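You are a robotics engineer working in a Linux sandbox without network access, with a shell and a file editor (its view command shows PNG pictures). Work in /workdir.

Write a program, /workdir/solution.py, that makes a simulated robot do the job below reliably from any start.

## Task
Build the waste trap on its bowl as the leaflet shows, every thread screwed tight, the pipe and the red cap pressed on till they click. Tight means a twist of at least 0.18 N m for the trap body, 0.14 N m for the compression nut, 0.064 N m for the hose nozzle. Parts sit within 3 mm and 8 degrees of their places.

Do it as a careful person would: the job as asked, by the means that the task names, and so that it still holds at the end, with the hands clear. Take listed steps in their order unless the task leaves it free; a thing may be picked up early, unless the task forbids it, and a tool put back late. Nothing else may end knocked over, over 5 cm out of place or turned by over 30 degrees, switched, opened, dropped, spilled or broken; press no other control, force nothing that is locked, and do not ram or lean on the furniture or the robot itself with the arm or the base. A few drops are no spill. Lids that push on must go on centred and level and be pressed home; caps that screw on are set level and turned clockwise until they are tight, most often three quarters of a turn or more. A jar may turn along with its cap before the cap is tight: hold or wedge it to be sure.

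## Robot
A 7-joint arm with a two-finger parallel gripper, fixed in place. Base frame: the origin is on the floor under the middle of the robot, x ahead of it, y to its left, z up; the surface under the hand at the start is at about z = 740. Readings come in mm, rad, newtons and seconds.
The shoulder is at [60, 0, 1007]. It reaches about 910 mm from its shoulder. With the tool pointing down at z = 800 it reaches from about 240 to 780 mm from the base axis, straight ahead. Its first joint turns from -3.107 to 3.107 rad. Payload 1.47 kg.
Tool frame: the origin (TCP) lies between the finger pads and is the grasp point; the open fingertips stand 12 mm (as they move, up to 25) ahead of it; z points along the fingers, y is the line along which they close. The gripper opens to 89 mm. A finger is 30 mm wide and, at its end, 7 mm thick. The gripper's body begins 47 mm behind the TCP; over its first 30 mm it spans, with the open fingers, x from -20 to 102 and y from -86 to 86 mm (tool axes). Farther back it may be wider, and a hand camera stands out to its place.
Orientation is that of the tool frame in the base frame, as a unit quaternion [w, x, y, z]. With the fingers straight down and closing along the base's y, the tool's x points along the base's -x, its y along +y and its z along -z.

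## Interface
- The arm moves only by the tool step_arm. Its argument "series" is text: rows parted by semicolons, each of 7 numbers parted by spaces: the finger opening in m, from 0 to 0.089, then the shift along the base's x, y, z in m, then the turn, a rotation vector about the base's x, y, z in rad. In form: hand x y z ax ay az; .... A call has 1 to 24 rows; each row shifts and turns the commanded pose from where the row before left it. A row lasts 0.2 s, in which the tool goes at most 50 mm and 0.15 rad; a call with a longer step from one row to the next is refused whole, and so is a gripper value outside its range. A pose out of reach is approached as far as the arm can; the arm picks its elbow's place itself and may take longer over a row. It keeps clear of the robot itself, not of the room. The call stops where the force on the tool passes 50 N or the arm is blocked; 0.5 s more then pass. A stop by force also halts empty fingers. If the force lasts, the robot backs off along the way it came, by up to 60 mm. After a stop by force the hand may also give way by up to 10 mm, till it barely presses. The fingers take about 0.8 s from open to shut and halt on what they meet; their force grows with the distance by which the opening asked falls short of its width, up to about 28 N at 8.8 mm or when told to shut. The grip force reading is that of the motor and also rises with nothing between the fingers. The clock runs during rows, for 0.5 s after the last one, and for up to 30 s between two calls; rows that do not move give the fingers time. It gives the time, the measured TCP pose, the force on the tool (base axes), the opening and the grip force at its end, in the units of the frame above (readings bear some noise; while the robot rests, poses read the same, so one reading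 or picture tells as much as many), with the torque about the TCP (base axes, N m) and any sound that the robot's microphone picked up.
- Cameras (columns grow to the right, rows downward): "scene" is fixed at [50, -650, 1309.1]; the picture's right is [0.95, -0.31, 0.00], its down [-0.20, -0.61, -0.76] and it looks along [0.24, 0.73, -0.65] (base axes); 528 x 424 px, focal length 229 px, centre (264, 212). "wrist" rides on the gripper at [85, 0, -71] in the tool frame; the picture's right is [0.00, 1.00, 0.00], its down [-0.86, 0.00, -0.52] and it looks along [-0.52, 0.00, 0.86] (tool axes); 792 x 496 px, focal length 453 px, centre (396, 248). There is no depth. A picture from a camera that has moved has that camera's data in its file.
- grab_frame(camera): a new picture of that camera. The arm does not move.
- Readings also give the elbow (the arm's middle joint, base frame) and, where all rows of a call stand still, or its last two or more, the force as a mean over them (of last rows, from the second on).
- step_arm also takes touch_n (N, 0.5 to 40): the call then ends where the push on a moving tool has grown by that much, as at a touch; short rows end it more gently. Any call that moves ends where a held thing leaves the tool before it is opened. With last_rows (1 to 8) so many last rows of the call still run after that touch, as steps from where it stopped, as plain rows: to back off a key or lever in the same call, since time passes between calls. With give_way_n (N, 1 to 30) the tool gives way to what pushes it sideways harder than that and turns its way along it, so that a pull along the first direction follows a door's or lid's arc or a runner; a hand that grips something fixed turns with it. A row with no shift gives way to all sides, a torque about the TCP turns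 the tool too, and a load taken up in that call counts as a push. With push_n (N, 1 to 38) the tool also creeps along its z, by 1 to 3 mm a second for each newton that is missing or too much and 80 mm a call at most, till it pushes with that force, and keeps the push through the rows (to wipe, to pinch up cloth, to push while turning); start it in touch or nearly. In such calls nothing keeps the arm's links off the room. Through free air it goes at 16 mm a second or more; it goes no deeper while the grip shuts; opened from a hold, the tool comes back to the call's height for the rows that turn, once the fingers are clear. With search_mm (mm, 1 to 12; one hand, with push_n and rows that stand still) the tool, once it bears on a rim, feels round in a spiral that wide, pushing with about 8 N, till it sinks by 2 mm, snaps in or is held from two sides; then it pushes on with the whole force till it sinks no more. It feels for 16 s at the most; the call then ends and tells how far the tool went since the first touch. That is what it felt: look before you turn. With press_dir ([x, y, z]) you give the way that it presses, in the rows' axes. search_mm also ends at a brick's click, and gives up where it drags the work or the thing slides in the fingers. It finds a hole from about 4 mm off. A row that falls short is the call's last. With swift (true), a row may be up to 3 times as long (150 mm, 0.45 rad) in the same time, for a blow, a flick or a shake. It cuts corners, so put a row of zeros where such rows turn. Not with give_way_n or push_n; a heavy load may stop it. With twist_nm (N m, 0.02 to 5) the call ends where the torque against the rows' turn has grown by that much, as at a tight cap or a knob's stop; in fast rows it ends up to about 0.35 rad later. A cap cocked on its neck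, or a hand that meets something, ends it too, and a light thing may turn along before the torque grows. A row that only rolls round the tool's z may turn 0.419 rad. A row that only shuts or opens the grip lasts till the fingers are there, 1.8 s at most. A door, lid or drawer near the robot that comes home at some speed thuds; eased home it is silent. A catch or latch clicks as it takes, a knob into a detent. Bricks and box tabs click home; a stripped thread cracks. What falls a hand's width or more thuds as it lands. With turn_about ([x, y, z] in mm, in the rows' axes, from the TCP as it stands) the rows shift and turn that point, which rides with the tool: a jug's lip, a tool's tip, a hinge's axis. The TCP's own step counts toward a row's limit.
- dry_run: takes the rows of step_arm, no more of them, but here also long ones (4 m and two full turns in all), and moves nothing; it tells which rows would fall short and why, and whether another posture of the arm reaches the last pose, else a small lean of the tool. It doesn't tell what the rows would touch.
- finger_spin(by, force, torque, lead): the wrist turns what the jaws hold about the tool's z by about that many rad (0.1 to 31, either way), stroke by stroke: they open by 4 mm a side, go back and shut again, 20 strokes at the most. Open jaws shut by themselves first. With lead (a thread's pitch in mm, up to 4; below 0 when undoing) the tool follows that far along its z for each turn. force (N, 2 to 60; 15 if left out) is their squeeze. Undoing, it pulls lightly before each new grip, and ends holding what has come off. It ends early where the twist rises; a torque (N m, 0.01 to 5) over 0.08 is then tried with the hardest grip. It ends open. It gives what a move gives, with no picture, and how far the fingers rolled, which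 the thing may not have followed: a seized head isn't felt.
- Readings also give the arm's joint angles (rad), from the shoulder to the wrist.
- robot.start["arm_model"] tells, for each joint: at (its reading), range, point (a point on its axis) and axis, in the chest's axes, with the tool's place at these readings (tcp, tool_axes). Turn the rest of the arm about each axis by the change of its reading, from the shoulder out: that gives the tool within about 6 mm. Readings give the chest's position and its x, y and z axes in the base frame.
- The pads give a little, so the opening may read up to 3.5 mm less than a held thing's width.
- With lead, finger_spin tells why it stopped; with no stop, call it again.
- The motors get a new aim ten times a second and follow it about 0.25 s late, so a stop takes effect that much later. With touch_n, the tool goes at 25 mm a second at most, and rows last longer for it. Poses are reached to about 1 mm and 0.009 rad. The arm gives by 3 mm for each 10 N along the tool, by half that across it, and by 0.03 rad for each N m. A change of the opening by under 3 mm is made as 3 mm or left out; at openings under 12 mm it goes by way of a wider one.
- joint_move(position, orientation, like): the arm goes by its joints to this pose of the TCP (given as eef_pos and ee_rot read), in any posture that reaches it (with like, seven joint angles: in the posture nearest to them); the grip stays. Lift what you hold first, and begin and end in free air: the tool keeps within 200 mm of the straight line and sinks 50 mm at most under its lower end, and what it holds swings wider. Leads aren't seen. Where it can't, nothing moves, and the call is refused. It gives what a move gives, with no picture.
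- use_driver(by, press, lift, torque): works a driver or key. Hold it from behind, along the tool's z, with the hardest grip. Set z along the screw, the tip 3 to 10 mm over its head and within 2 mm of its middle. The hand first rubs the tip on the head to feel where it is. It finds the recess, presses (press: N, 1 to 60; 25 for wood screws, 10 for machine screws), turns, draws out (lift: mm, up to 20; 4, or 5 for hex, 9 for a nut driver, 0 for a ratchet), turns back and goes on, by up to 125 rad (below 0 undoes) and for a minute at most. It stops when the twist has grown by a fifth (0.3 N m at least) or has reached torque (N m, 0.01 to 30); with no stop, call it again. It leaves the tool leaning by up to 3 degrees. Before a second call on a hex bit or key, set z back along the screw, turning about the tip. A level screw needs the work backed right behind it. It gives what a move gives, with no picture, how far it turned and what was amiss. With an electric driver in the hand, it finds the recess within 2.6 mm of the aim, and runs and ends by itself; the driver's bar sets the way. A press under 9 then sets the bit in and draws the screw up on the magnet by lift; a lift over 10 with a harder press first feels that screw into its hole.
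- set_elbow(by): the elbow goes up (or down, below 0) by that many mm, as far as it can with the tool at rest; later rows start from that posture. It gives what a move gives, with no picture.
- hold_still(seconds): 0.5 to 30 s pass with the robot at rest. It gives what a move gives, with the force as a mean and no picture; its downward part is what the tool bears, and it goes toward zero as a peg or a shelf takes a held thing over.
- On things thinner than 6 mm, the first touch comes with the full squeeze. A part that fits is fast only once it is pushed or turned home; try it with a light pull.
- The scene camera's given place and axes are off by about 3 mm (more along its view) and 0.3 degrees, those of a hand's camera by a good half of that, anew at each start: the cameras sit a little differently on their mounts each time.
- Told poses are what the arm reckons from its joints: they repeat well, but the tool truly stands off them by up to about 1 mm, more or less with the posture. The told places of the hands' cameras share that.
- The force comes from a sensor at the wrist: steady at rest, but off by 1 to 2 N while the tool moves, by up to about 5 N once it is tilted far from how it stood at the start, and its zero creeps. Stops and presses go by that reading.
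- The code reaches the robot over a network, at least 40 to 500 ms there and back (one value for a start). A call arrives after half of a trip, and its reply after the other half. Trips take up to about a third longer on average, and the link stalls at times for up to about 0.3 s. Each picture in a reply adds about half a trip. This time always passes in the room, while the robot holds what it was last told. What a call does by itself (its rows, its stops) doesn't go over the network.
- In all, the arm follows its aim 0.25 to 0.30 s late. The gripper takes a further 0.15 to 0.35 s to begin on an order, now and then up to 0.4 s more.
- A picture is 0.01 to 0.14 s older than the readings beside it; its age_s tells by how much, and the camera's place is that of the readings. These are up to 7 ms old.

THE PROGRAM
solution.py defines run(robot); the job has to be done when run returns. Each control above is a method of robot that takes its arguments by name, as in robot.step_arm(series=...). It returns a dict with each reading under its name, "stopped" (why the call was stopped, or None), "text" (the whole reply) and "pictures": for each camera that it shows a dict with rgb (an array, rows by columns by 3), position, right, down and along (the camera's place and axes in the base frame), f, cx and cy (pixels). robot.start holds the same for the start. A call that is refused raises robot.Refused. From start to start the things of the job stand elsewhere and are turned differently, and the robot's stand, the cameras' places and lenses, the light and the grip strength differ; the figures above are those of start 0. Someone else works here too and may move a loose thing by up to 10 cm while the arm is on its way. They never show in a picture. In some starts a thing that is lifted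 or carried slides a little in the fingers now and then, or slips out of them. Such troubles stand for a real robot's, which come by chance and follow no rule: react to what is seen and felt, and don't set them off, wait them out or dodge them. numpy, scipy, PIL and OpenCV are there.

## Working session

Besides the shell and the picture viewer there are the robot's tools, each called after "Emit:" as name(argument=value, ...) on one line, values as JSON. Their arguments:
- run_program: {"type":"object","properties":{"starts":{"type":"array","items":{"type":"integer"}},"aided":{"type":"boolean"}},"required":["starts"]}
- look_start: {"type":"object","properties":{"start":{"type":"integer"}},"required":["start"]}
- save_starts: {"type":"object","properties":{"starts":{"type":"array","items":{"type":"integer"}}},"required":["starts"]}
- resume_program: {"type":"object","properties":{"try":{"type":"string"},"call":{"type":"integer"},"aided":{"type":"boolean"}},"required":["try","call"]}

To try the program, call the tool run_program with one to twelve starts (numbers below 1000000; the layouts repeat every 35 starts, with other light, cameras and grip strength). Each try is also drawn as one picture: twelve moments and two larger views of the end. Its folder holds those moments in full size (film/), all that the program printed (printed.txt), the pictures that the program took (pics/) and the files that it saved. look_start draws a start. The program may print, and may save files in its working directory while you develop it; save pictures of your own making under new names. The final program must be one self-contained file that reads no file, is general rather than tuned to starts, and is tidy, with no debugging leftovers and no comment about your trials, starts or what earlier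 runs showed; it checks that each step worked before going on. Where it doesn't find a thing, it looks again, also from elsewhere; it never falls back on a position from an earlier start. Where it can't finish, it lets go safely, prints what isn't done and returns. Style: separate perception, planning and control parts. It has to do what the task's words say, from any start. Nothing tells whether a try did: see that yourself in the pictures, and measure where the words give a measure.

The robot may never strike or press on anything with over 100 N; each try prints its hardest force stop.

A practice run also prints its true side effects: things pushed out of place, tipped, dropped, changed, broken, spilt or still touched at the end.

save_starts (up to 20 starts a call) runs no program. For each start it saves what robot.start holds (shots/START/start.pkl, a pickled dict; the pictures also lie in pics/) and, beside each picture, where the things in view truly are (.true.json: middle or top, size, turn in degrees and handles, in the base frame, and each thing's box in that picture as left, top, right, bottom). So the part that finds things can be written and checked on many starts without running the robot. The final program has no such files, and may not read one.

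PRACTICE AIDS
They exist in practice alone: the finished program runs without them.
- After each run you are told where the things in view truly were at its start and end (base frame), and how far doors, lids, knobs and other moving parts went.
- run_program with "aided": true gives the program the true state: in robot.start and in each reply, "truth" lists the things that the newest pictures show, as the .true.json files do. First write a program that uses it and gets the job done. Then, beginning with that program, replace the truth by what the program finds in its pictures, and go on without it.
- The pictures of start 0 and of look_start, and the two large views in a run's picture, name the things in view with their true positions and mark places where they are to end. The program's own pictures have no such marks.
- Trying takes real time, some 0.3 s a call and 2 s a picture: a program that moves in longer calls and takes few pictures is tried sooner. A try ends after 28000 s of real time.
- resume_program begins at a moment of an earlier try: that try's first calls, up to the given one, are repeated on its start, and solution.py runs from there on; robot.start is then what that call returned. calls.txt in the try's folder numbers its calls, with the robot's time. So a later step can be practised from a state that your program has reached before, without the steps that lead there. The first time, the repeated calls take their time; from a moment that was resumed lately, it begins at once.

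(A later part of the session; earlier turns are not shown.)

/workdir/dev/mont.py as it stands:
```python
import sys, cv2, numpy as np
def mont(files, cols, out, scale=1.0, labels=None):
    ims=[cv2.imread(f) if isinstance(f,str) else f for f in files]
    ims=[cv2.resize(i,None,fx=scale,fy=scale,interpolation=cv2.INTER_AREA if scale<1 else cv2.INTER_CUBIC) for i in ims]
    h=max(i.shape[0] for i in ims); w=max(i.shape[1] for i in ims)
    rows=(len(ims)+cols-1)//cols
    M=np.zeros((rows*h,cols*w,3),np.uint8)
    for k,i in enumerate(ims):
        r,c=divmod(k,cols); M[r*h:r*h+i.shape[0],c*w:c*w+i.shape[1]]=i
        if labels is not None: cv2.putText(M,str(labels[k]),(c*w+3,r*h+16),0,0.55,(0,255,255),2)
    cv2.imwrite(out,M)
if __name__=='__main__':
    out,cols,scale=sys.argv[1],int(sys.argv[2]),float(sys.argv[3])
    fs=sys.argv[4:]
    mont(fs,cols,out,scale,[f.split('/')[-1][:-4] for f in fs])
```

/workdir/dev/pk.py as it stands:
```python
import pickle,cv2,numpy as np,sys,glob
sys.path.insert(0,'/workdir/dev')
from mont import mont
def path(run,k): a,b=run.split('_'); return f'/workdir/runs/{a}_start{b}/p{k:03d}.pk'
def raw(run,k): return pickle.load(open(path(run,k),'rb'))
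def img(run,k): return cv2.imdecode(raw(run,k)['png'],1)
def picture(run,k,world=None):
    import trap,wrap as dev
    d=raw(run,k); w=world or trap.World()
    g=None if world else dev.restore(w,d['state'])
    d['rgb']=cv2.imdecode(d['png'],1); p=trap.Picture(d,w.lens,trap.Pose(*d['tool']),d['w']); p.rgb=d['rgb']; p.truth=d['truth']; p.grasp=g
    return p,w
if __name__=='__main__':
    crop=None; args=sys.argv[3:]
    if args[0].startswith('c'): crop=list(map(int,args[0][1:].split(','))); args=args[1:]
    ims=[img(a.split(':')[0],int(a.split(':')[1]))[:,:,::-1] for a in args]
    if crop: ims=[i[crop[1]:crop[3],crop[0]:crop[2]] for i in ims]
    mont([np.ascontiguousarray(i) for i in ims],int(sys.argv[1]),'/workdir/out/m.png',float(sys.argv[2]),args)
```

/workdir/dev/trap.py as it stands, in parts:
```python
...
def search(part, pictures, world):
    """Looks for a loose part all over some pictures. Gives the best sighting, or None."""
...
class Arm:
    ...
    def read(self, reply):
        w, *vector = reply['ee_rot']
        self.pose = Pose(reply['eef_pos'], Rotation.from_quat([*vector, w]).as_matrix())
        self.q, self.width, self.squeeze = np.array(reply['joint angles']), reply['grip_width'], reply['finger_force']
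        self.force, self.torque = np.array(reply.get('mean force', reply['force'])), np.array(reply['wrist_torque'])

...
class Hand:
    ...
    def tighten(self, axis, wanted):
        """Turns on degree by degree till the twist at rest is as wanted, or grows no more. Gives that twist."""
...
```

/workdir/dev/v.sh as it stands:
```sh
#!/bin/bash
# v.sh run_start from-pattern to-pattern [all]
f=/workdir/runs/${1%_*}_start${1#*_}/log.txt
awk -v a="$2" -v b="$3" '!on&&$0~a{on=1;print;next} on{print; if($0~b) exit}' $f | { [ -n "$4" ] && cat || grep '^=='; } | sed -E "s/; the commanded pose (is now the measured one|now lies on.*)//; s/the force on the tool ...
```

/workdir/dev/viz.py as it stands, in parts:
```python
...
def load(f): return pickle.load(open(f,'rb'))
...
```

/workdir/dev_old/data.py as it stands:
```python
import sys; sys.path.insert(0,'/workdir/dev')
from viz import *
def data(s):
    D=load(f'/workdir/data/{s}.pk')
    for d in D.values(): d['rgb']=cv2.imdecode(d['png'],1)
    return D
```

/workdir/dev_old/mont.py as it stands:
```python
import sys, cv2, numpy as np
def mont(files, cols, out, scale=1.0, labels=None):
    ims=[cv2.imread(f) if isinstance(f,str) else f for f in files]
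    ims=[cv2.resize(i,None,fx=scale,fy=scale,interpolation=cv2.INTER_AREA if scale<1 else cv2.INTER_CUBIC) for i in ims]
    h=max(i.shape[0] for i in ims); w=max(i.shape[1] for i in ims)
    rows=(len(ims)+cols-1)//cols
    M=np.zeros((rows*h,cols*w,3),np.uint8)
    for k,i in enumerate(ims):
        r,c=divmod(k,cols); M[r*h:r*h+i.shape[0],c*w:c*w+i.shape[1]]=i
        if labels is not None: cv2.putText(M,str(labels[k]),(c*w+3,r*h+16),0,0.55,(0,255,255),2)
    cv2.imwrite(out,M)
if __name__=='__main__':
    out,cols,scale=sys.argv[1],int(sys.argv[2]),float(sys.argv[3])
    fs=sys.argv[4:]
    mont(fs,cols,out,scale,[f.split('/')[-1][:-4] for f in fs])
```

```bash
cd /workdir && for s in 0 1 2 3 4 5 6 7 10; do echo "-- $s"; W=170 dev/v.sh 033_$s 'press_home.sealing' '======== trap' 1 | grep -E 'touch_down|read_on_trap|tn[24] |press\(\)|step_1 .*w=5[0-9].[0-9]/50' | cut -c1-170 | tail -9 | sed -E 's/ tl=[0-9.]* j7=[-0-9.]*//'; done
```

```text
-- 0
#73 step_9 tn4 p=[455.7 130.2 823.1] F=[0.2 0.1 -0.1] w=49.6/50 ff=0.1 ['row 9: touch']
= touch_down() -> 10.5 
#76 step_1 p=[456. 130.1 821. ] F=[0.4 -0.6 3. ] w=50.5/50 ff=1.2 
#77 step_1 p=[456. 130.1 820.9] F=[0.6 -0.6 3. ] w=50.5/50 ff=1.1 
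#78 step_1 p=[456. 130. 820.5] F=[2.6 0.5 2.4] w=50.5/50 ff=1.4 
#79 step_1 p=[456.1 130. 820.5] F=[2.5 0.4 3.1] w=50.5/50 ff=0.8 
#80 step_1 p=[456.2 129.9 819.6] F=[1.6 0.1 4.4] w=50.5/50 ff=1.9 
= press() -> 4.6 
= read_on_trap() -> S(<[455.8 130.1 786.7] t3.4 y-100.3> o0.82 s0.44 m1.01) mid[455.9 130. 788.7] true@0:[456.0, 130.0, 788.0] t0 y-108.0 z[786.0, 790.0]
-- 1
#71 step_9 tn4 p=[402.4 408.2 821.7] F=[-0.7 0.1 1.3] w=49.5/50 ff=0.1 ['row 9: touch']
= touch_down() -> 9.37 
#73 step_1 p=[402.1 407.5 821.4] F=[-1.2 -1.1 3.6] w=50.0/50 ff=1.1 
#74 step_1 p=[402.1 407.4 821.2] F=[-0.3 0.5 3.2] w=50.0/50 ff=1.6 
#75 step_1 p=[402.3 407. 821. ] F=[-0.7 -0.1 4.7] w=50.5/50 ff=1.8 
#76 step_1 p=[402.3 407. 820.9] F=[0.2 1.5 4.1] w=50.5/50 ff=2.2 
#77 step_1 p=[402.2 406.9 820.9] F=[0.6 0.5 5.7] w=50.8/50 ff=2.3 
= press() -> 4.8 
= read_on_trap() -> S(<[402.6 407.3 787.9] t3.3 y-148.6> o0.73 s0.32 m0.78) mid[402.4 407.2 789.9] true@0:[403.0, 407.0, 795.0] t13 y-77.0 z[785.0, 806.0]
-- 2
#72 step_9 tn4 p=[391.4 522.3 818.8] F=[-0.1 -0.1 0.1] w=49.5/50 ff=0.1 
#73 step_12 tn2 p=[391.4 522.7 813. ] F=[-0.2 -0.1 0.4] w=49.5/50 ff=0.1 ['row 9: touch']
= touch_down() -> -0.698 
= press() -> 5.39 
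= read_on_trap() -> S(<[390.5 522.6 786.8] t2.5 y17.8> o0.78 s0.51 m1.02) mid[390.7 522.6 788.8] true@0:[390.0, 522.0, 788.0] t0 y-72.0 z[786.0, 790.0]
-- 3
#79 step_1 p=[376. 472.3 816.7] F=[-0.5 0.5 0.4] w=50.0/50 ff=0.1 
#80 step_1 p=[375.8 472.3 816.1] F=[-0.1 0.4 0.6] w=50.0/50 ff=0.0 
#81 step_1 p=[376.1 473.4 814.1] F=[-0.1 0.7 0.7] w=50.0/50 ff=0.0 
#82 step_1 p=[376.1 473.1 812.1] F=[-0.2 0.8 2.2] w=50.0/50 ff=0.2 
#83 step_1 p=[376. 473.1 812. ] F=[0. 1.4 3.8] w=50.0/50 ff=0.2 
#84 step_1 p=[376.1 473. 812. ] F=[-0.4 0.7 5.4] w=50.3/50 ff=0.3 
= press() -> 4.47 
#86 step_1 p=[375.7 472.7 839.2] F=[-0.3 0.2 0.5] w=50.0/50 ff=0.0 
= read_on_trap() -> S(<[376.4 473.5 785.2] t2.4 y138.3> o0.82 s0.52 m1.07) mid[376.4 473.6 787.3] true@0:[376.0, 473.0, 788.0] t0 y-88.0 z[786.0, 790.0]
-- 4
#71 step_9 tn4 p=[269.9 395.1 817.6] F=[0.1 -0.5 -0.2] w=50.4/50 ff=0.0 
#72 step_12 tn2 p=[270.3 394.9 812.3] F=[0.3 -0.7 0.4] w=50.4/50 ff=0.0 ['row 8: touch']
= touch_down() -> -0.136 
#74 step_1 p=[270.4 395.2 812.2] F=[-0.4 -1.8 4. ] w=50.4/50 ff=0.4 
#75 step_1 p=[270.4 395.1 812.2] F=[0.4 0.5 3.2] w=50.4/50 ff=0.0 
#76 step_1 p=[270.4 395.1 812.2] F=[-0.3 -0.2 4.9] w=50.4/50 ff=0.8 
= press() -> 4.64 
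#78 step_1 p=[269.9 394. 839.3] F=[0.4 -0.3 -0.2] w=50.4/50 ff=0.1 
= read_on_trap() -> S(<[269.7 395. 786.3] t2.1 y-121.8> o0.82 s0.47 m1.04) mid[269.6 394.9 788.3] true@0:[269.0, 395.0, 788.0] t0 y-64.0 z[786.0, 790.0]
-- 5
#71 step_9 tn4 p=[500.4 391.6 817.3] F=[0.3 0.4 0.1] w=49.7/50 ff=0.1 
#72 step_12 tn2 p=[500.7 391.8 812.3] F=[0. 0.3 0.1] w=49.7/50 ff=0.1 ['row 9: touch']
= touch_down() -> -0.405 
#74 step_1 p=[501. 392. 812.1] F=[-0.7 -0.7 2.9] w=50.0/50 ff=0.2 
#75 step_1 p=[500.8 392. 812.1] F=[1.1 0.6 2.4] w=50.0/50 ff=0.3 
#76 step_1 p=[500.8 391.9 812.1] F=[-0.3 0.4 4.3] w=50.0/50 ff=0.7 
= press() -> 4.23 
= read_on_trap() -> S(<[500.3 391.7 785.6] t3.5 y-168.4> o0.81 s0.49 m1.04) mid[500.2 391.8 787.6] true@0:[501.0, 392.0, 788.0] t0 y-87.0 z[786.0, 790.0]
-- 6
#77 step_1 p=[500.6 416.2 815.4] F=[-0.3 0.4 -0.7] w=50.0/50 ff=0.1 
#78 step_1 p=[500.9 416.5 814.1] F=[-0.2 0.6 0.4] w=50.0/50 ff=0.3 
#79 step_1 p=[500.8 416.4 812.5] F=[0. 0.5 0.4] w=50.0/50 ff=0.3 
#80 step_1 p=[501.1 416.6 812.3] F=[-0.6 -0.8 3.1] w=50.0/50 ff=0.2 
#81 step_1 p=[501. 416.5 812.3] F=[1.3 0.5 2.8] w=50.0/50 ff=0.2 
#82 step_1 p=[500.9 416.5 812.2] F=[0.8 0.1 4. ] w=50.0/50 ff=0.6 
#83 step_1 p=[500.8 416.6 812.1] F=[0.3 -0.3 5.5] w=50.0/50 ff=0.7 
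= press() -> 5.14 
= read_on_trap() -> S(<[501.4 417.3 785.8] t2.1 y-8.6> o0.81 s0.53 m1.09) mid[501.6 417.2 787.8] true@0:[502.0, 417.0, 788.0] t0 y-47.0 z[786.0, 790.0]
-- 7
= touch_down() -> 10.4 
#75 step_1 p=[362.4 349.9 822.8] F=[0.3 -0.2 2.5] w=50.0/50 ff=0.3 
#76 step_1 p=[361.9 349.4 822.6] F=[2.4 0.7 2.4] w=50.3/50 ff=0.7 
#77 step_1 p=[361.8 349.2 822.3] F=[1.2 0.9 4.3] w=50.7/50 ff=0.9 
#78 step_1 p=[361.8 349.1 822.1] F=[1.9 0.2 5.9] w=50.7/50 ff=1.3 
#79 step_1 p=[361.8 349.2 822.2] F=[1.2 0.4 1.7] w=50.7/50 ff=2.0 
= press() -> 5.34 
#81 step_1 p=[361.7 348.8 852.7] F=[0.1 0. 0.3] w=50.0/50 ff=0.1 
= read_on_trap() -> S(<[361.4 349.4 786. ] t2.6 y-149.4> o0.72 s0.39 m0.84) mid[361.3 349.4 788. ] true@0:[361.0, 349.0, 796.0] t14 y-77.0 z[784.0, 807.0]
-- 10
#71 step_9 tn4 p=[482.3 98.3 817.5] F=[0.2 0.6 -0.4] w=50.4/50 ff=0.1 
#72 step_12 tn2 p=[482.8 98.6 812.6] F=[-0.2 0.4 -0.2] w=50.4/50 ff=0.4 ['row 8: touch']
= touch_down() -> 0.157 
#74 step_1 p=[483.1 98.7 812.4] F=[-1.4 0.1 3.2] w=50.4/50 ff=0.0 
#75 step_1 p=[483.1 98.5 812.4] F=[-0.4 0.6 3.1] w=50.4/50 ff=0.0 
#76 step_1 p=[483. 98.6 812.3] F=[1.3 0.4 3.8] w=50.4/50 ff=1.2 
= press() -> 4.12 
#78 step_1 p=[481.1 98.7 839.7] F=[0.2 0.4 -0.5] w=50.4/50 ff=0.2 
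= read_on_trap() -> S(<[482.3 99. 786.8] t3.4 y-67.0> o0.83 s0.46 m1.05) mid[482.4 99. 788.8] true@0:[482.0, 100.0, 788.0] t0 y-155.0 z[786.0, 790.0]
```

```bash
cd /workdir && cat /tmp/t4.py | head -50; python3 dev/pk.py 2 1.5 c200,80,600,380 033_9:17 033_9:18 033_9:19 033_9:14
```

```text
import sys; sys.path.insert(0,'/workdir/dev')
from data import *
for s in [int(a) for a in sys.argv[1:]]:
    w,ch=world_of(s); w.left={}; pl=Planner(ch,w); o=f'{s:2d}'
    for part in PARTS:
        t0=time.process_time(); o+=f' |{part.name[-4:]}'
        if part not in w.loose: o+=' unseen'
        else:
          for k in range(4):
            v=pl.views(w.loose[part].apply(part.shape.middle),250,part)
            if not v: o+=' NOVIEW'; break
            pose=w.loose[part]; t=pl.transfer(part,pose,v[-1][1])
            if t is None: o+=f' FAIL(t{np.degrees(pose.tilt):.0f})'; break
            a=t.grasp.tool(pose); end=t.rest if t.rest is not None else pl.over_seat(t.grasp); b=t.grasp.tool(end)
            tl=lambda T: np.degrees(angle_between(T.axis,-UP))*np.sign(T.R[2,0]+1e-3)
            if t.rest is not None or abs(tl(a))>5 and not part.ring: o+=f" {np.degrees(pose.tilt):.0f}>{np.degrees(end.tilt):.0f}({tl(a):.0f},{tl(b):.0f})"
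            del w.loose[part]
            A,B=a.shifted(25*UP),b.shifted((30 if t.rest is not None else part.mouth+HOVER)*UP)
            qa=ch.solve(Pose.stack([A]),ch.solve(Pose.stack([a.backed(50)]))[0][0])[0][0]; qb=ch.solve(Pose.stack([B]))[0][0]
            way=pl.low_way(A,qa,B,qb,t.grasp)
            if way is None: o+=' NOLOW'+('' if pl.route(qa,qb,0,t.grasp) else ' NOROUTE')
            if t.rest is None: break
            w.loose[part]=t.rest
        w.loose.pop(part,None); w.built[part]=part.seat
        if time.process_time()-t0>8: o+=f' {time.process_time()-t0:.0f}s'
    print(o.replace(' |ring |',' |').replace('|sher ','').replace('|body |','|').replace('| nut |','|').replace('|zzle |','|'),flush=True)
```

View /workdir/out/m.png

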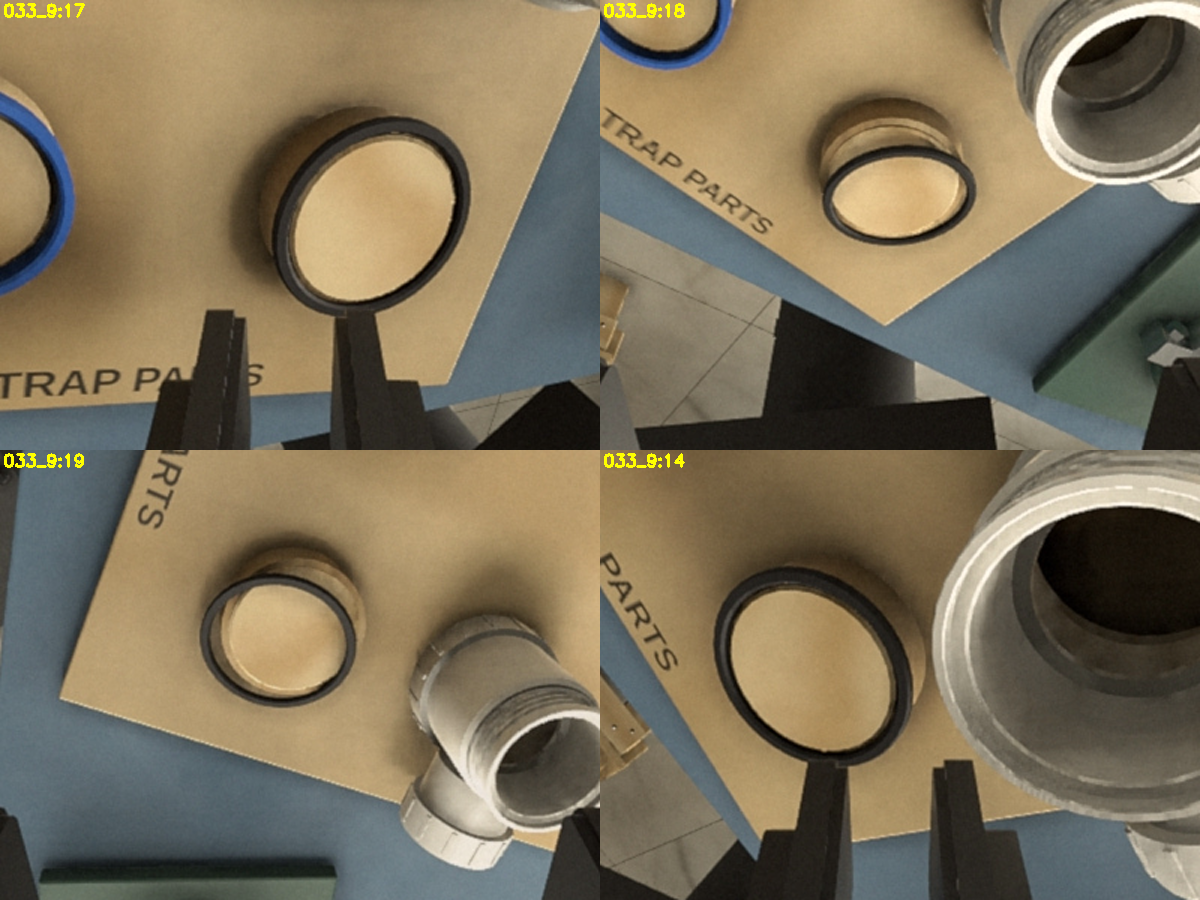

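```bash
cd /workdir && W=210 dev/v.sh 033_5 '======== red' '======== flat' | grep -E 'search|transfer|read_hold|put_down|touch_down|SETBACK' | head -32; echo; W=210 dev/v.sh 033_3 '======== hose' 'set_on' | grep -E 'search|transfer|read_hold|put_down|touch_down|SETBACK|pick|find_loose\('
```

```text
= search(red cap [pic63 pic64]) -> S(<[516.4 178.7 753.2] t180.0 y32.9> o0.98 s0.70 m1.57) mid[516.4 178.7 746.7] true@0:[517.0, 179.0, 746.0] t180 y-95.0 z[740.0, 753.0]
= transfer() -> T(G(w24/38 <[-5.4 0. 19.2] t60.0 y-22.1>) rest <[541.4 213.9 751.6] t90.0 y110.0>) 
= read_hold() -> <[-4.4 0.1 17.7] t58.0 y-19.9> true@0:[517.0, 179.0, 771.0] t180 y-95.0 z[765.0, 778.0]
= put_down(<[541.4 213.9 751.6] t90.0 y110.0>) #421 t=879
= read_hold() -> <[-0.2 -0.1 14.7] t52.1 y-17.7> true@0:[532.0, 211.0, 782.0] t87 y-69.0 z[765.0, 798.0]
= touch_down() -> 2.03 
= search(red cap [pic68 pic69]) -> S(<[509. 198.8 753. ] t180.0 y57.1> o0.98 s0.70 m1.57) mid[509. 198.8 746.5] true@2:[527.0, 209.0, 758.0] t81 y-66.0 z[742.0, 775.0]
= transfer() -> T(G(w24/38 <[-5.4 -0. 19.2] t60.0 y-52.7>) rest <[541.4 213.9 751.8] t90.0 y110.0>) 
= read_hold() -> <[-3.9 -0. 16.6] t56.9 y-49.8> true@0:[509.0, 199.0, 771.0] t180 y-77.0 z[764.0, 777.0]
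= put_down(<[541.4 213.9 751.8] t90.0 y110.0>) #452 t=935
= read_hold() -> <[-3.3 -0.2 17.1] t51.9 y-46.1> true@0:[531.0, 210.0, 781.0] t86 y-69.0 z[767.0, 795.0]
= touch_down() -> 1.78 
= search(red cap [pic73 pic74]) -> S(<[505. 203.8 753. ] t180.0 y179.3> o0.98 s0.70 m1.58) mid[505. 203.8 746.5] true@2:[531.0, 210.0, 759.0] t81 y-69.0 z[744.0, 773.0]
= transfer() -> T(G(w24/38 <[-5.4 0. 19.2] t60.0 y-136.6>) rest <[541.4 213.9 751.6] t90.0 y110.0>) 
= read_hold() -> <[-3.4 0.1 16.6] t57.0 y-139.2> true@0:[505.0, 204.0, 772.0] t180 y-96.0 z[765.0, 778.0]
= put_down(<[541.4 213.9 751.6] t90.0 y110.0>) #483 t=992
= read_hold() -> <[-3.4 -0.1 16.9] t57.4 y-138.1> true@0:[531.0, 210.0, 781.0] t86 y-68.0 z[764.0, 798.0]
= touch_down() -> 1.13 
= search(red cap [pic78 pic79]) -> S(<[513.3 205.9 753. ] t180.0 y-178.6> o0.98 s0.68 m1.55) mid[513.3 205.9 746.5] true@2:[532.0, 210.0, 756.0] t87 y-68.0 z[740.0, 773.0]
= transfer() -> T(G(w24/38 <[-5.4 0. 19.2] t60.0 y-139.6>) rest <[541.4 213.9 751.5] t90.0 y110.0>) 
= read_hold() -> <[-3.9 -0.1 17.5] t57.4 y-142.6> true@0:[514.0, 206.0, 771.0] t180 y-108.0 z[765.0, 778.0]
= put_down(<[541.4 213.9 751.5] t90.0 y110.0>) #514 t=1048
= read_hold() -> <[-5.3 -0.1 18.5] t60.6 y-141.0> true@0:[532.0, 211.0, 782.0] t87 y-68.0 z[765.0, 799.0]
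= touch_down() -> 0.482 
= search(red cap [pic83 pic84]) -> S(<[540.1 213.5 752.3] t90.7 y114.7> o0.98 s0.59 m1.19) mid[534.1 210.9 752.2] true@0:[535.0, 211.0, 752.0] t90 y-69.0 z[735.0, 769.0]
= transfer() -> T(G(w24/38 <[-3.7 0. 23.7] t140.0 y-26.1>) rest None) 
= read_hold() -> <[-3.8 0.3 24. ] t140.3 y-26.3> true@0:[535.0, 211.0, 776.0] t89 y-68.0 z[760.0, 793.0]
= read_hold() -> <[-3.5 0.3 23.6] t140.7 y-26.3> true@0:[565.0, 404.0, 953.0] t1 y-100.0 z[946.0, 960.0]
= touch_down() -> -2.44 
= touch_down() -> 0.932 

= find_loose(hose nozzle) #386 t=820
= search(hose nozzle [pic62 pic63]) -> S(<[717.9 219.7 756.2] t104.0 y77.1> o0.95 s0.57 m1.25) mid[731.8 210.8 752. ] true@0:[731.0, 211.0, 752.0] t105 y61.0 z[731.0, 774.0]
= transfer() -> T(G(w29/43 <[-6.4 0. 17.8] t80.0 y-117.2>) rest <[541.3 313.1 766. ] t90.0 y-90.0>) 
= pick(G(w29/43 <[-6.4 0. 17.8] t80.0 y-117.2>)) #394 t=837
= read_hold() -> <[-6.5 0.2 18.4] t79.5 y-118.3> true@0:[732.0, 211.0, 776.0] t105 y61.0 z[755.0, 798.0]
= put_down(<[541.3 313.1 766. ] t90.0 y-90.0>) #405 t=856
= read_hold() -> <[-6. 0.1 18.6] t79.3 y-119.0> true@0:[525.0, 313.0, 795.0] t91 y-90.0 z[775.0, 815.0]
= touch_down() -> -2.64 
= find_loose(hose nozzle) #414 t=882
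= search(hose nozzle [pic67 pic68]) -> S(<[535.9 309.1 768.5] t104.5 y-60.6> o0.98 s0.59 m1.25) mid[519.4 310.2 764.2] true@0:[519.0, 310.0, 765.0] t104 y-80.0 z[741.0, 788.0]
= transfer() -> T(G(w29/43 <[2. 0. 23.1] t130.0 y149.2>) rest None) 
= pick(G(w29/43 <[2. 0. 23.1] t130.0 y149.2>)) #423 t=896
= pick SETBACK there is no clear way
= find_loose(hose nozzle) #426 t=904
= search(hose nozzle [pic69 pic70]) -> S(<[536. 309. 768.8] t104.4 y-65.1> o0.96 s0.60 m1.26) mid[519.6 310.1 764.6] true@0:[519.0, 310.0, 765.0] t104 y-80.0 z[741.0, 788.0]
= transfer() -> T(G(w29/43 <[2. 0. 23.1] t130.0 y144.6>) rest None) 
= pick(G(w29/43 <[2. 0. 23.1] t130.0 y144.6>)) #437 t=919
= pick SETBACK there is no clear way
= find_loose(hose nozzle) #440 t=929
= search(hose nozzle [pic71 pic72]) -> S(<[536. 309.1 768.7] t104.4 y-63.3> o0.96 s0.61 m1.26) mid[519.5 310.2 764.4] true@0:[519.0, 310.0, 765.0] t104 y-80.0 z[741.0, 788.0]
= transfer() -> T(G(w29/43 <[2. 0. 23.1] t130.0 y146.5>) rest None) 
= pick(G(w29/43 <[2. 0. 23.1] t130.0 y146.5>)) #451 t=944
= read_hold() -> <[1.3 -0.3 22.4] t128.3 y146.9> true@0:[518.0, 310.0, 789.0] t105 y-79.0 z[765.0, 813.0]
```

```bash
cd /workdir && cat > dev/tw.py <<'E'
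import sys,re,glob
for d in sorted(glob.glob(f'/workdir/runs/{sys.argv[1]}_start*'),key=lambda d:int(d.split('start')[1])):
    L=open(d+'/log.txt').read().split('\n')
    for i,l in enumerate(L):
        if 'tighten() ->' in l:
            j=i-1
            while 'twist_nm' not in L[j]: j-=1
            o=[]
            for m in L[j:i]:
                if m.startswith('#'): o.append(re.search(r'j7=(\S+)',m).group(1)+':'+re.search(r'T=\[[^,]*,[^,]*, ([^\]]*)\]',m).group(1))
            print(d.split('start')[1],re.search(r'w=(\d+)',L[j]).group(1),' '.join(o))
E
python3 dev/tw.py 033; for s in 0 1 2 3 5 6 7 10; do tail -3 runs/033_start$s/printed.txt | cut -c1-100; python3 - <<E
import pickle,glob
d=pickle.load(open(sorted(glob.glob('/workdir/runs/033_start$s/p*.pk'))[-1],'rb'))['truth']
print($s,[(k[:9],round((d[k]['yaw']-d['trap bowl stand']['yaw']+180)%360-180)) for k in ('trap body','inlet pipe')])
E
done
```

```text
0 49 -1.03:-0.25 -1.02:0.02 -1.00:0.38 -1.00:0.04 -0.99:0.3 -0.96:0.22 -0.95:0.53 -0.94:0.12
0 55 1.89:-0.05 1.91:0.1 1.93:0.14 1.95:0.16 1.97:0.17 1.99:0.15 2.01:0.25 2.01:0.14 2.02:0.18 2.04:0.36 2.05:-0.02 2.06:0.34 2.07:0.04 2.08:0.52 2.08:0.38
0 28 0.46:-0.06 0.47:0.05 0.49:0.06 0.52:0.07 0.53:0.07 0.56:0.08 0.57:0.06 0.60:0.09 0.62:0.05 0.64:0.08 0.65:0.08 0.68:0.12 0.70:0.09 0.72:0.11 0.74:0.11 0.76:0.1 0.78:0.12
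1 48 -2.59:-0.02 -2.57:0.13 -2.55:0.22 -2.53:0.1 -2.52:0.27 -2.50:0.42 -2.50:0.14 -2.49:0.51 -2.48:0.2
1 56 1.78:-0.03 1.79:0.34 1.79:0.28
1 28 2.05:-0.09 2.07:0.11 2.09:0.12 2.10:0.12 2.13:0.12 2.15:0.12
2 49 -0.75:0.04 -0.74:0.2 -0.73:0.58 -0.72:0.47
2 56 -2.52:-0.02 -2.52:0.46 -2.52:0.43
2 28 -2.62:-0.1 -2.60:0.13 -2.60:0.12
3 49 2.26:-0.24 2.26:0.03 2.28:0.25 2.29:0.55 2.31:0.08
3 55 2.37:-0.04 2.37:0.24 2.37:0.24
3 28 1.25:-0.09 1.26:0.12 1.28:0.16 1.28:0.17
4 49 1.59:-0.11 1.60:0.04 1.62:0.22 1.63:0.32 1.64:0.18 1.66:0.42 1.66:0.19
4 48 -1.06:-0.17 -1.05:0.57 -1.04:0.41
4 56 2.12:-0.07 2.13:0.08 2.15:0.12 2.17:0.09 2.19:0.19 2.21:0.13 2.23:0.14 2.25:0.37 2.25:0.23
4 28 1.47:-0.05 1.48:0.11 1.50:0.12 1.52:0.12 1.55:0.12 1.56:0.12
5 49 0.24:-0.23 0.25:0.31 0.25:0.24 0.27:0.54 0.28:0.31
5 56 2.39:0.03 2.39:0.52 2.39:0.52
5 28 2.46:-0.1 2.47:0.12 2.49:0.11 2.51:0.11 2.53:0.11 2.55:0.11
6 49 0.51:-0.02 0.51:0.36 0.52:0.24 0.53:0.24 0.55:0.29 0.57:0.37 0.58:0.4
6 56 -2.53:0.0 -2.53:0.45 -2.53:0.4
6 28 -2.57:-0.09 -2.56:0.12 -2.54:0.12 -2.52:0.12 -2.50:0.12 -2.48:0.13 -2.48:0.11
7 49 1.97:-0.14 1.97:0.13 2.00:0.31 2.00:-0.01 2.01:0.25 2.03:0.37 2.04:-0.05 2.05:0.35 2.06:0.27
7 55 1.46:-0.01 1.48:0.1 1.49:0.11 1.52:0.12 1.53:0.04 1.56:0.03 1.58:0.07 1.60:0.16 1.62:0.17 1.64:0.17 1.66:0.12 1.68:0.18 1.70:0.2 1.73:0.04 1.74:0.22 1.76:0.23 1.78:0.24 1.78:0.18
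7 28 1.94:-0.02 1.95:0.33 1.95:0.3
10 49 -0.96:0.13 -0.95:0.29 -0.93:0.54 -0.92:0.24
10 56 1.18:-0.12 1.19:0.15 1.21:0.17 1.23:0.16 1.25:0.18 1.27:0.18 1.30:0.01 1.32:0.02 1.34:0.03 1.36:0.02 1.38:0.03 1.40:0.03 1.42:0.02 1.45:0.03 1.46:0.02 1.48:0.01 1.51:0.03
10 56 1.57:-0.13 1.58:0.32 1.58:0.26
10 28 2.31:-0.06 2.32:0.05 2.35:0.07 2.36:0.06 2.39:0.08 2.40:0.08 2.43:0.08 2.44:0.08 2.47:0.1 2.49:0.09 2.51:0.1 2.53:0.12 2.55:0.12 2.57:0.12 2.59:0.11
inlet pipe: the bowl's stand is not to be seen
inlet pipe: it has left the fingers
The trap is built.
0 [('trap body', -1), ('inlet pip', 2)]
The trap is built.
1 [('trap body', -5), ('inlet pip', -2)]
red cap: it is no longer where it was
The trap is built.
2 [('trap body', -2), ('inlet pip', -4)]
hose nozzle: there is no clear way
hose nozzle: there is no clear way
The trap is built.
3 [('trap body', -2), ('inlet pip', 0)]
red cap: it does not come to lie as it should
The trap is built.
5 [('trap body', -5), ('inlet pip', 1)]
compression nut: it is no longer where it was
inlet pipe: it has left the fingers
The trap is built.
6 [('trap body', -3), ('inlet pip', 2)]
trap body: it does not go on
trap body: it does not go on
The trap is built.
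7 [('trap body', -1), ('inlet pip', -3)]
The trap is built.
10 [('trap body', -1), ('inlet pip', 0)]
```

```bash
cd /workdir && cat > dev/yw.py <<'E'
import pickle,glob,sys
for dd in sorted(glob.glob(f'/workdir/runs/{sys.argv[1]}_start*'),key=lambda d:int(d.split('start')[1])):
    o=[];last=None
    for f in sorted(glob.glob(dd+'/p*.pk')):
        r=pickle.load(open(f,'rb')); d=r['truth']; n=len(r['state']['built'])
        if n!=last and last is not None and n>=2 and 'trap body' in pd:
            s=pd['trap bowl stand']['yaw']; o.append(f"{n}: s{s:.0f} b{(pd['trap body']['yaw']-s+180)%360-180:.0f}"+(f" p{(pd['inlet pipe']['yaw']-s+180)%360-180:.0f}" if n>4 else ''))
        last=n; pd=d
    print(dd.split('start')[1],' | '.join(o))
E
python3 dev/yw.py 033; ls runs/033_start1; cat runs/033_start1/printed.txt; ls runs/ | tail -12
```

```text
0 2: s-100 b4 | 3: s-100 b4 | 4: s-100 b-1 | 5: s-100 b-1 p2 | 6: s-100 b-1 p2 | 7: s-100 b-1 p2
1 2: s-149 b-2 | 3: s-149 b-2 | 4: s-149 b-4 | 5: s-149 b-4 p-1 | 6: s-149 b-5 p-2 | 7: s-149 b-5 p-2
2 2: s18 b1 | 3: s18 b1 | 4: s18 b-2 | 5: s18 b-2 p-4 | 6: s18 b-2 p-4 | 7: s18 b-2 p-4
3 2: s138 b2 | 3: s138 b2 | 4: s138 b-3 | 5: s138 b-3 p-1 | 6: s138 b-2 p0 | 7: s138 b-2 p0
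4 2: s-122 b-13 | 3: s-122 b-13 | 4: s-122 b-16 | 5: s-122 b-17 p1 | 6: s-122 b-17 p1 | 7: s-122 b-17 p1
5 2: s-168 b1 | 3: s-168 b1 | 4: s-171 b-5 | 5: s-171 b-5 p1 | 6: s-171 b-5 p1 | 7: s-171 b-5 p1
6 2: s-9 b2 | 3: s-9 b2 | 4: s-9 b-4 | 5: s-9 b-4 p2 | 6: s-9 b-3 p2 | 7: s-9 b-3 p2
7 2: s-149 b2 | 3: s-149 b2 | 4: s-149 b0 | 5: s-149 b0 p-2 | 6: s-149 b-1 p-3 | 7: s-149 b-1 p-3
9 
10 2: s-67 b2 | 3: s-67 b2 | 4: s-67 b-1 | 5: s-67 b-1 p0 | 6: s-67 b-1 p-1 | 7: s-67 b-1 p0
calls.txt
ck0.pk
ck1.pk
ck2.pk
ck3.pk
ck4.pk
ck5.pk
ck6.pk
ck7.pk
film
film.png
log.txt
p001.pk
p002.pk
p003.pk
p004.pk
p005.pk
p006.pk
p007.pk
p008.pk
p009.pk
p010.pk
p011.pk
p012.pk
p013.pk
p014.pk
p015.pk
p016.pk
p017.pk
p018.pk
p019.pk
p020.pk
p021.pk
p022.pk
p023.pk
p024.pk
p025.pk
p026.pk
p027.pk
p028.pk
p029.pk
p030.pk
p031.pk
p032.pk
p033.pk
p034.pk
p035.pk
p036.pk
p037.pk
p038.pk
p039.pk
p040.pk
p041.pk
p042.pk
p043.pk
p044.pk
p045.pk
p046.pk
p047.pk
p048.pk
p049.pk
p050.pk
p051.pk
p052.pk
p053.pk
p054.pk
p055.pk
p056.pk
p057.pk
p058.pk
p059.pk
p060.pk
p061.pk
p062.pk
p063.pk
p064.pk
p065.pk
p066.pk
p067.pk
p068.pk
p069.pk
p070.pk
p071.pk
p072.pk
p073.pk
p074.pk
p075.pk
p076.pk
p077.pk
p078.pk
p079.pk
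p080.pk
p081.pk
p082.pk
p083.pk
p084.pk
pics
printed.txt
solution.py
The trap is built.
031_start2
032_start2
033_start0
033_start1
033_start10
033_start2
033_start3
033_start4
033_start5
033_start6
033_start7
033_start9
```

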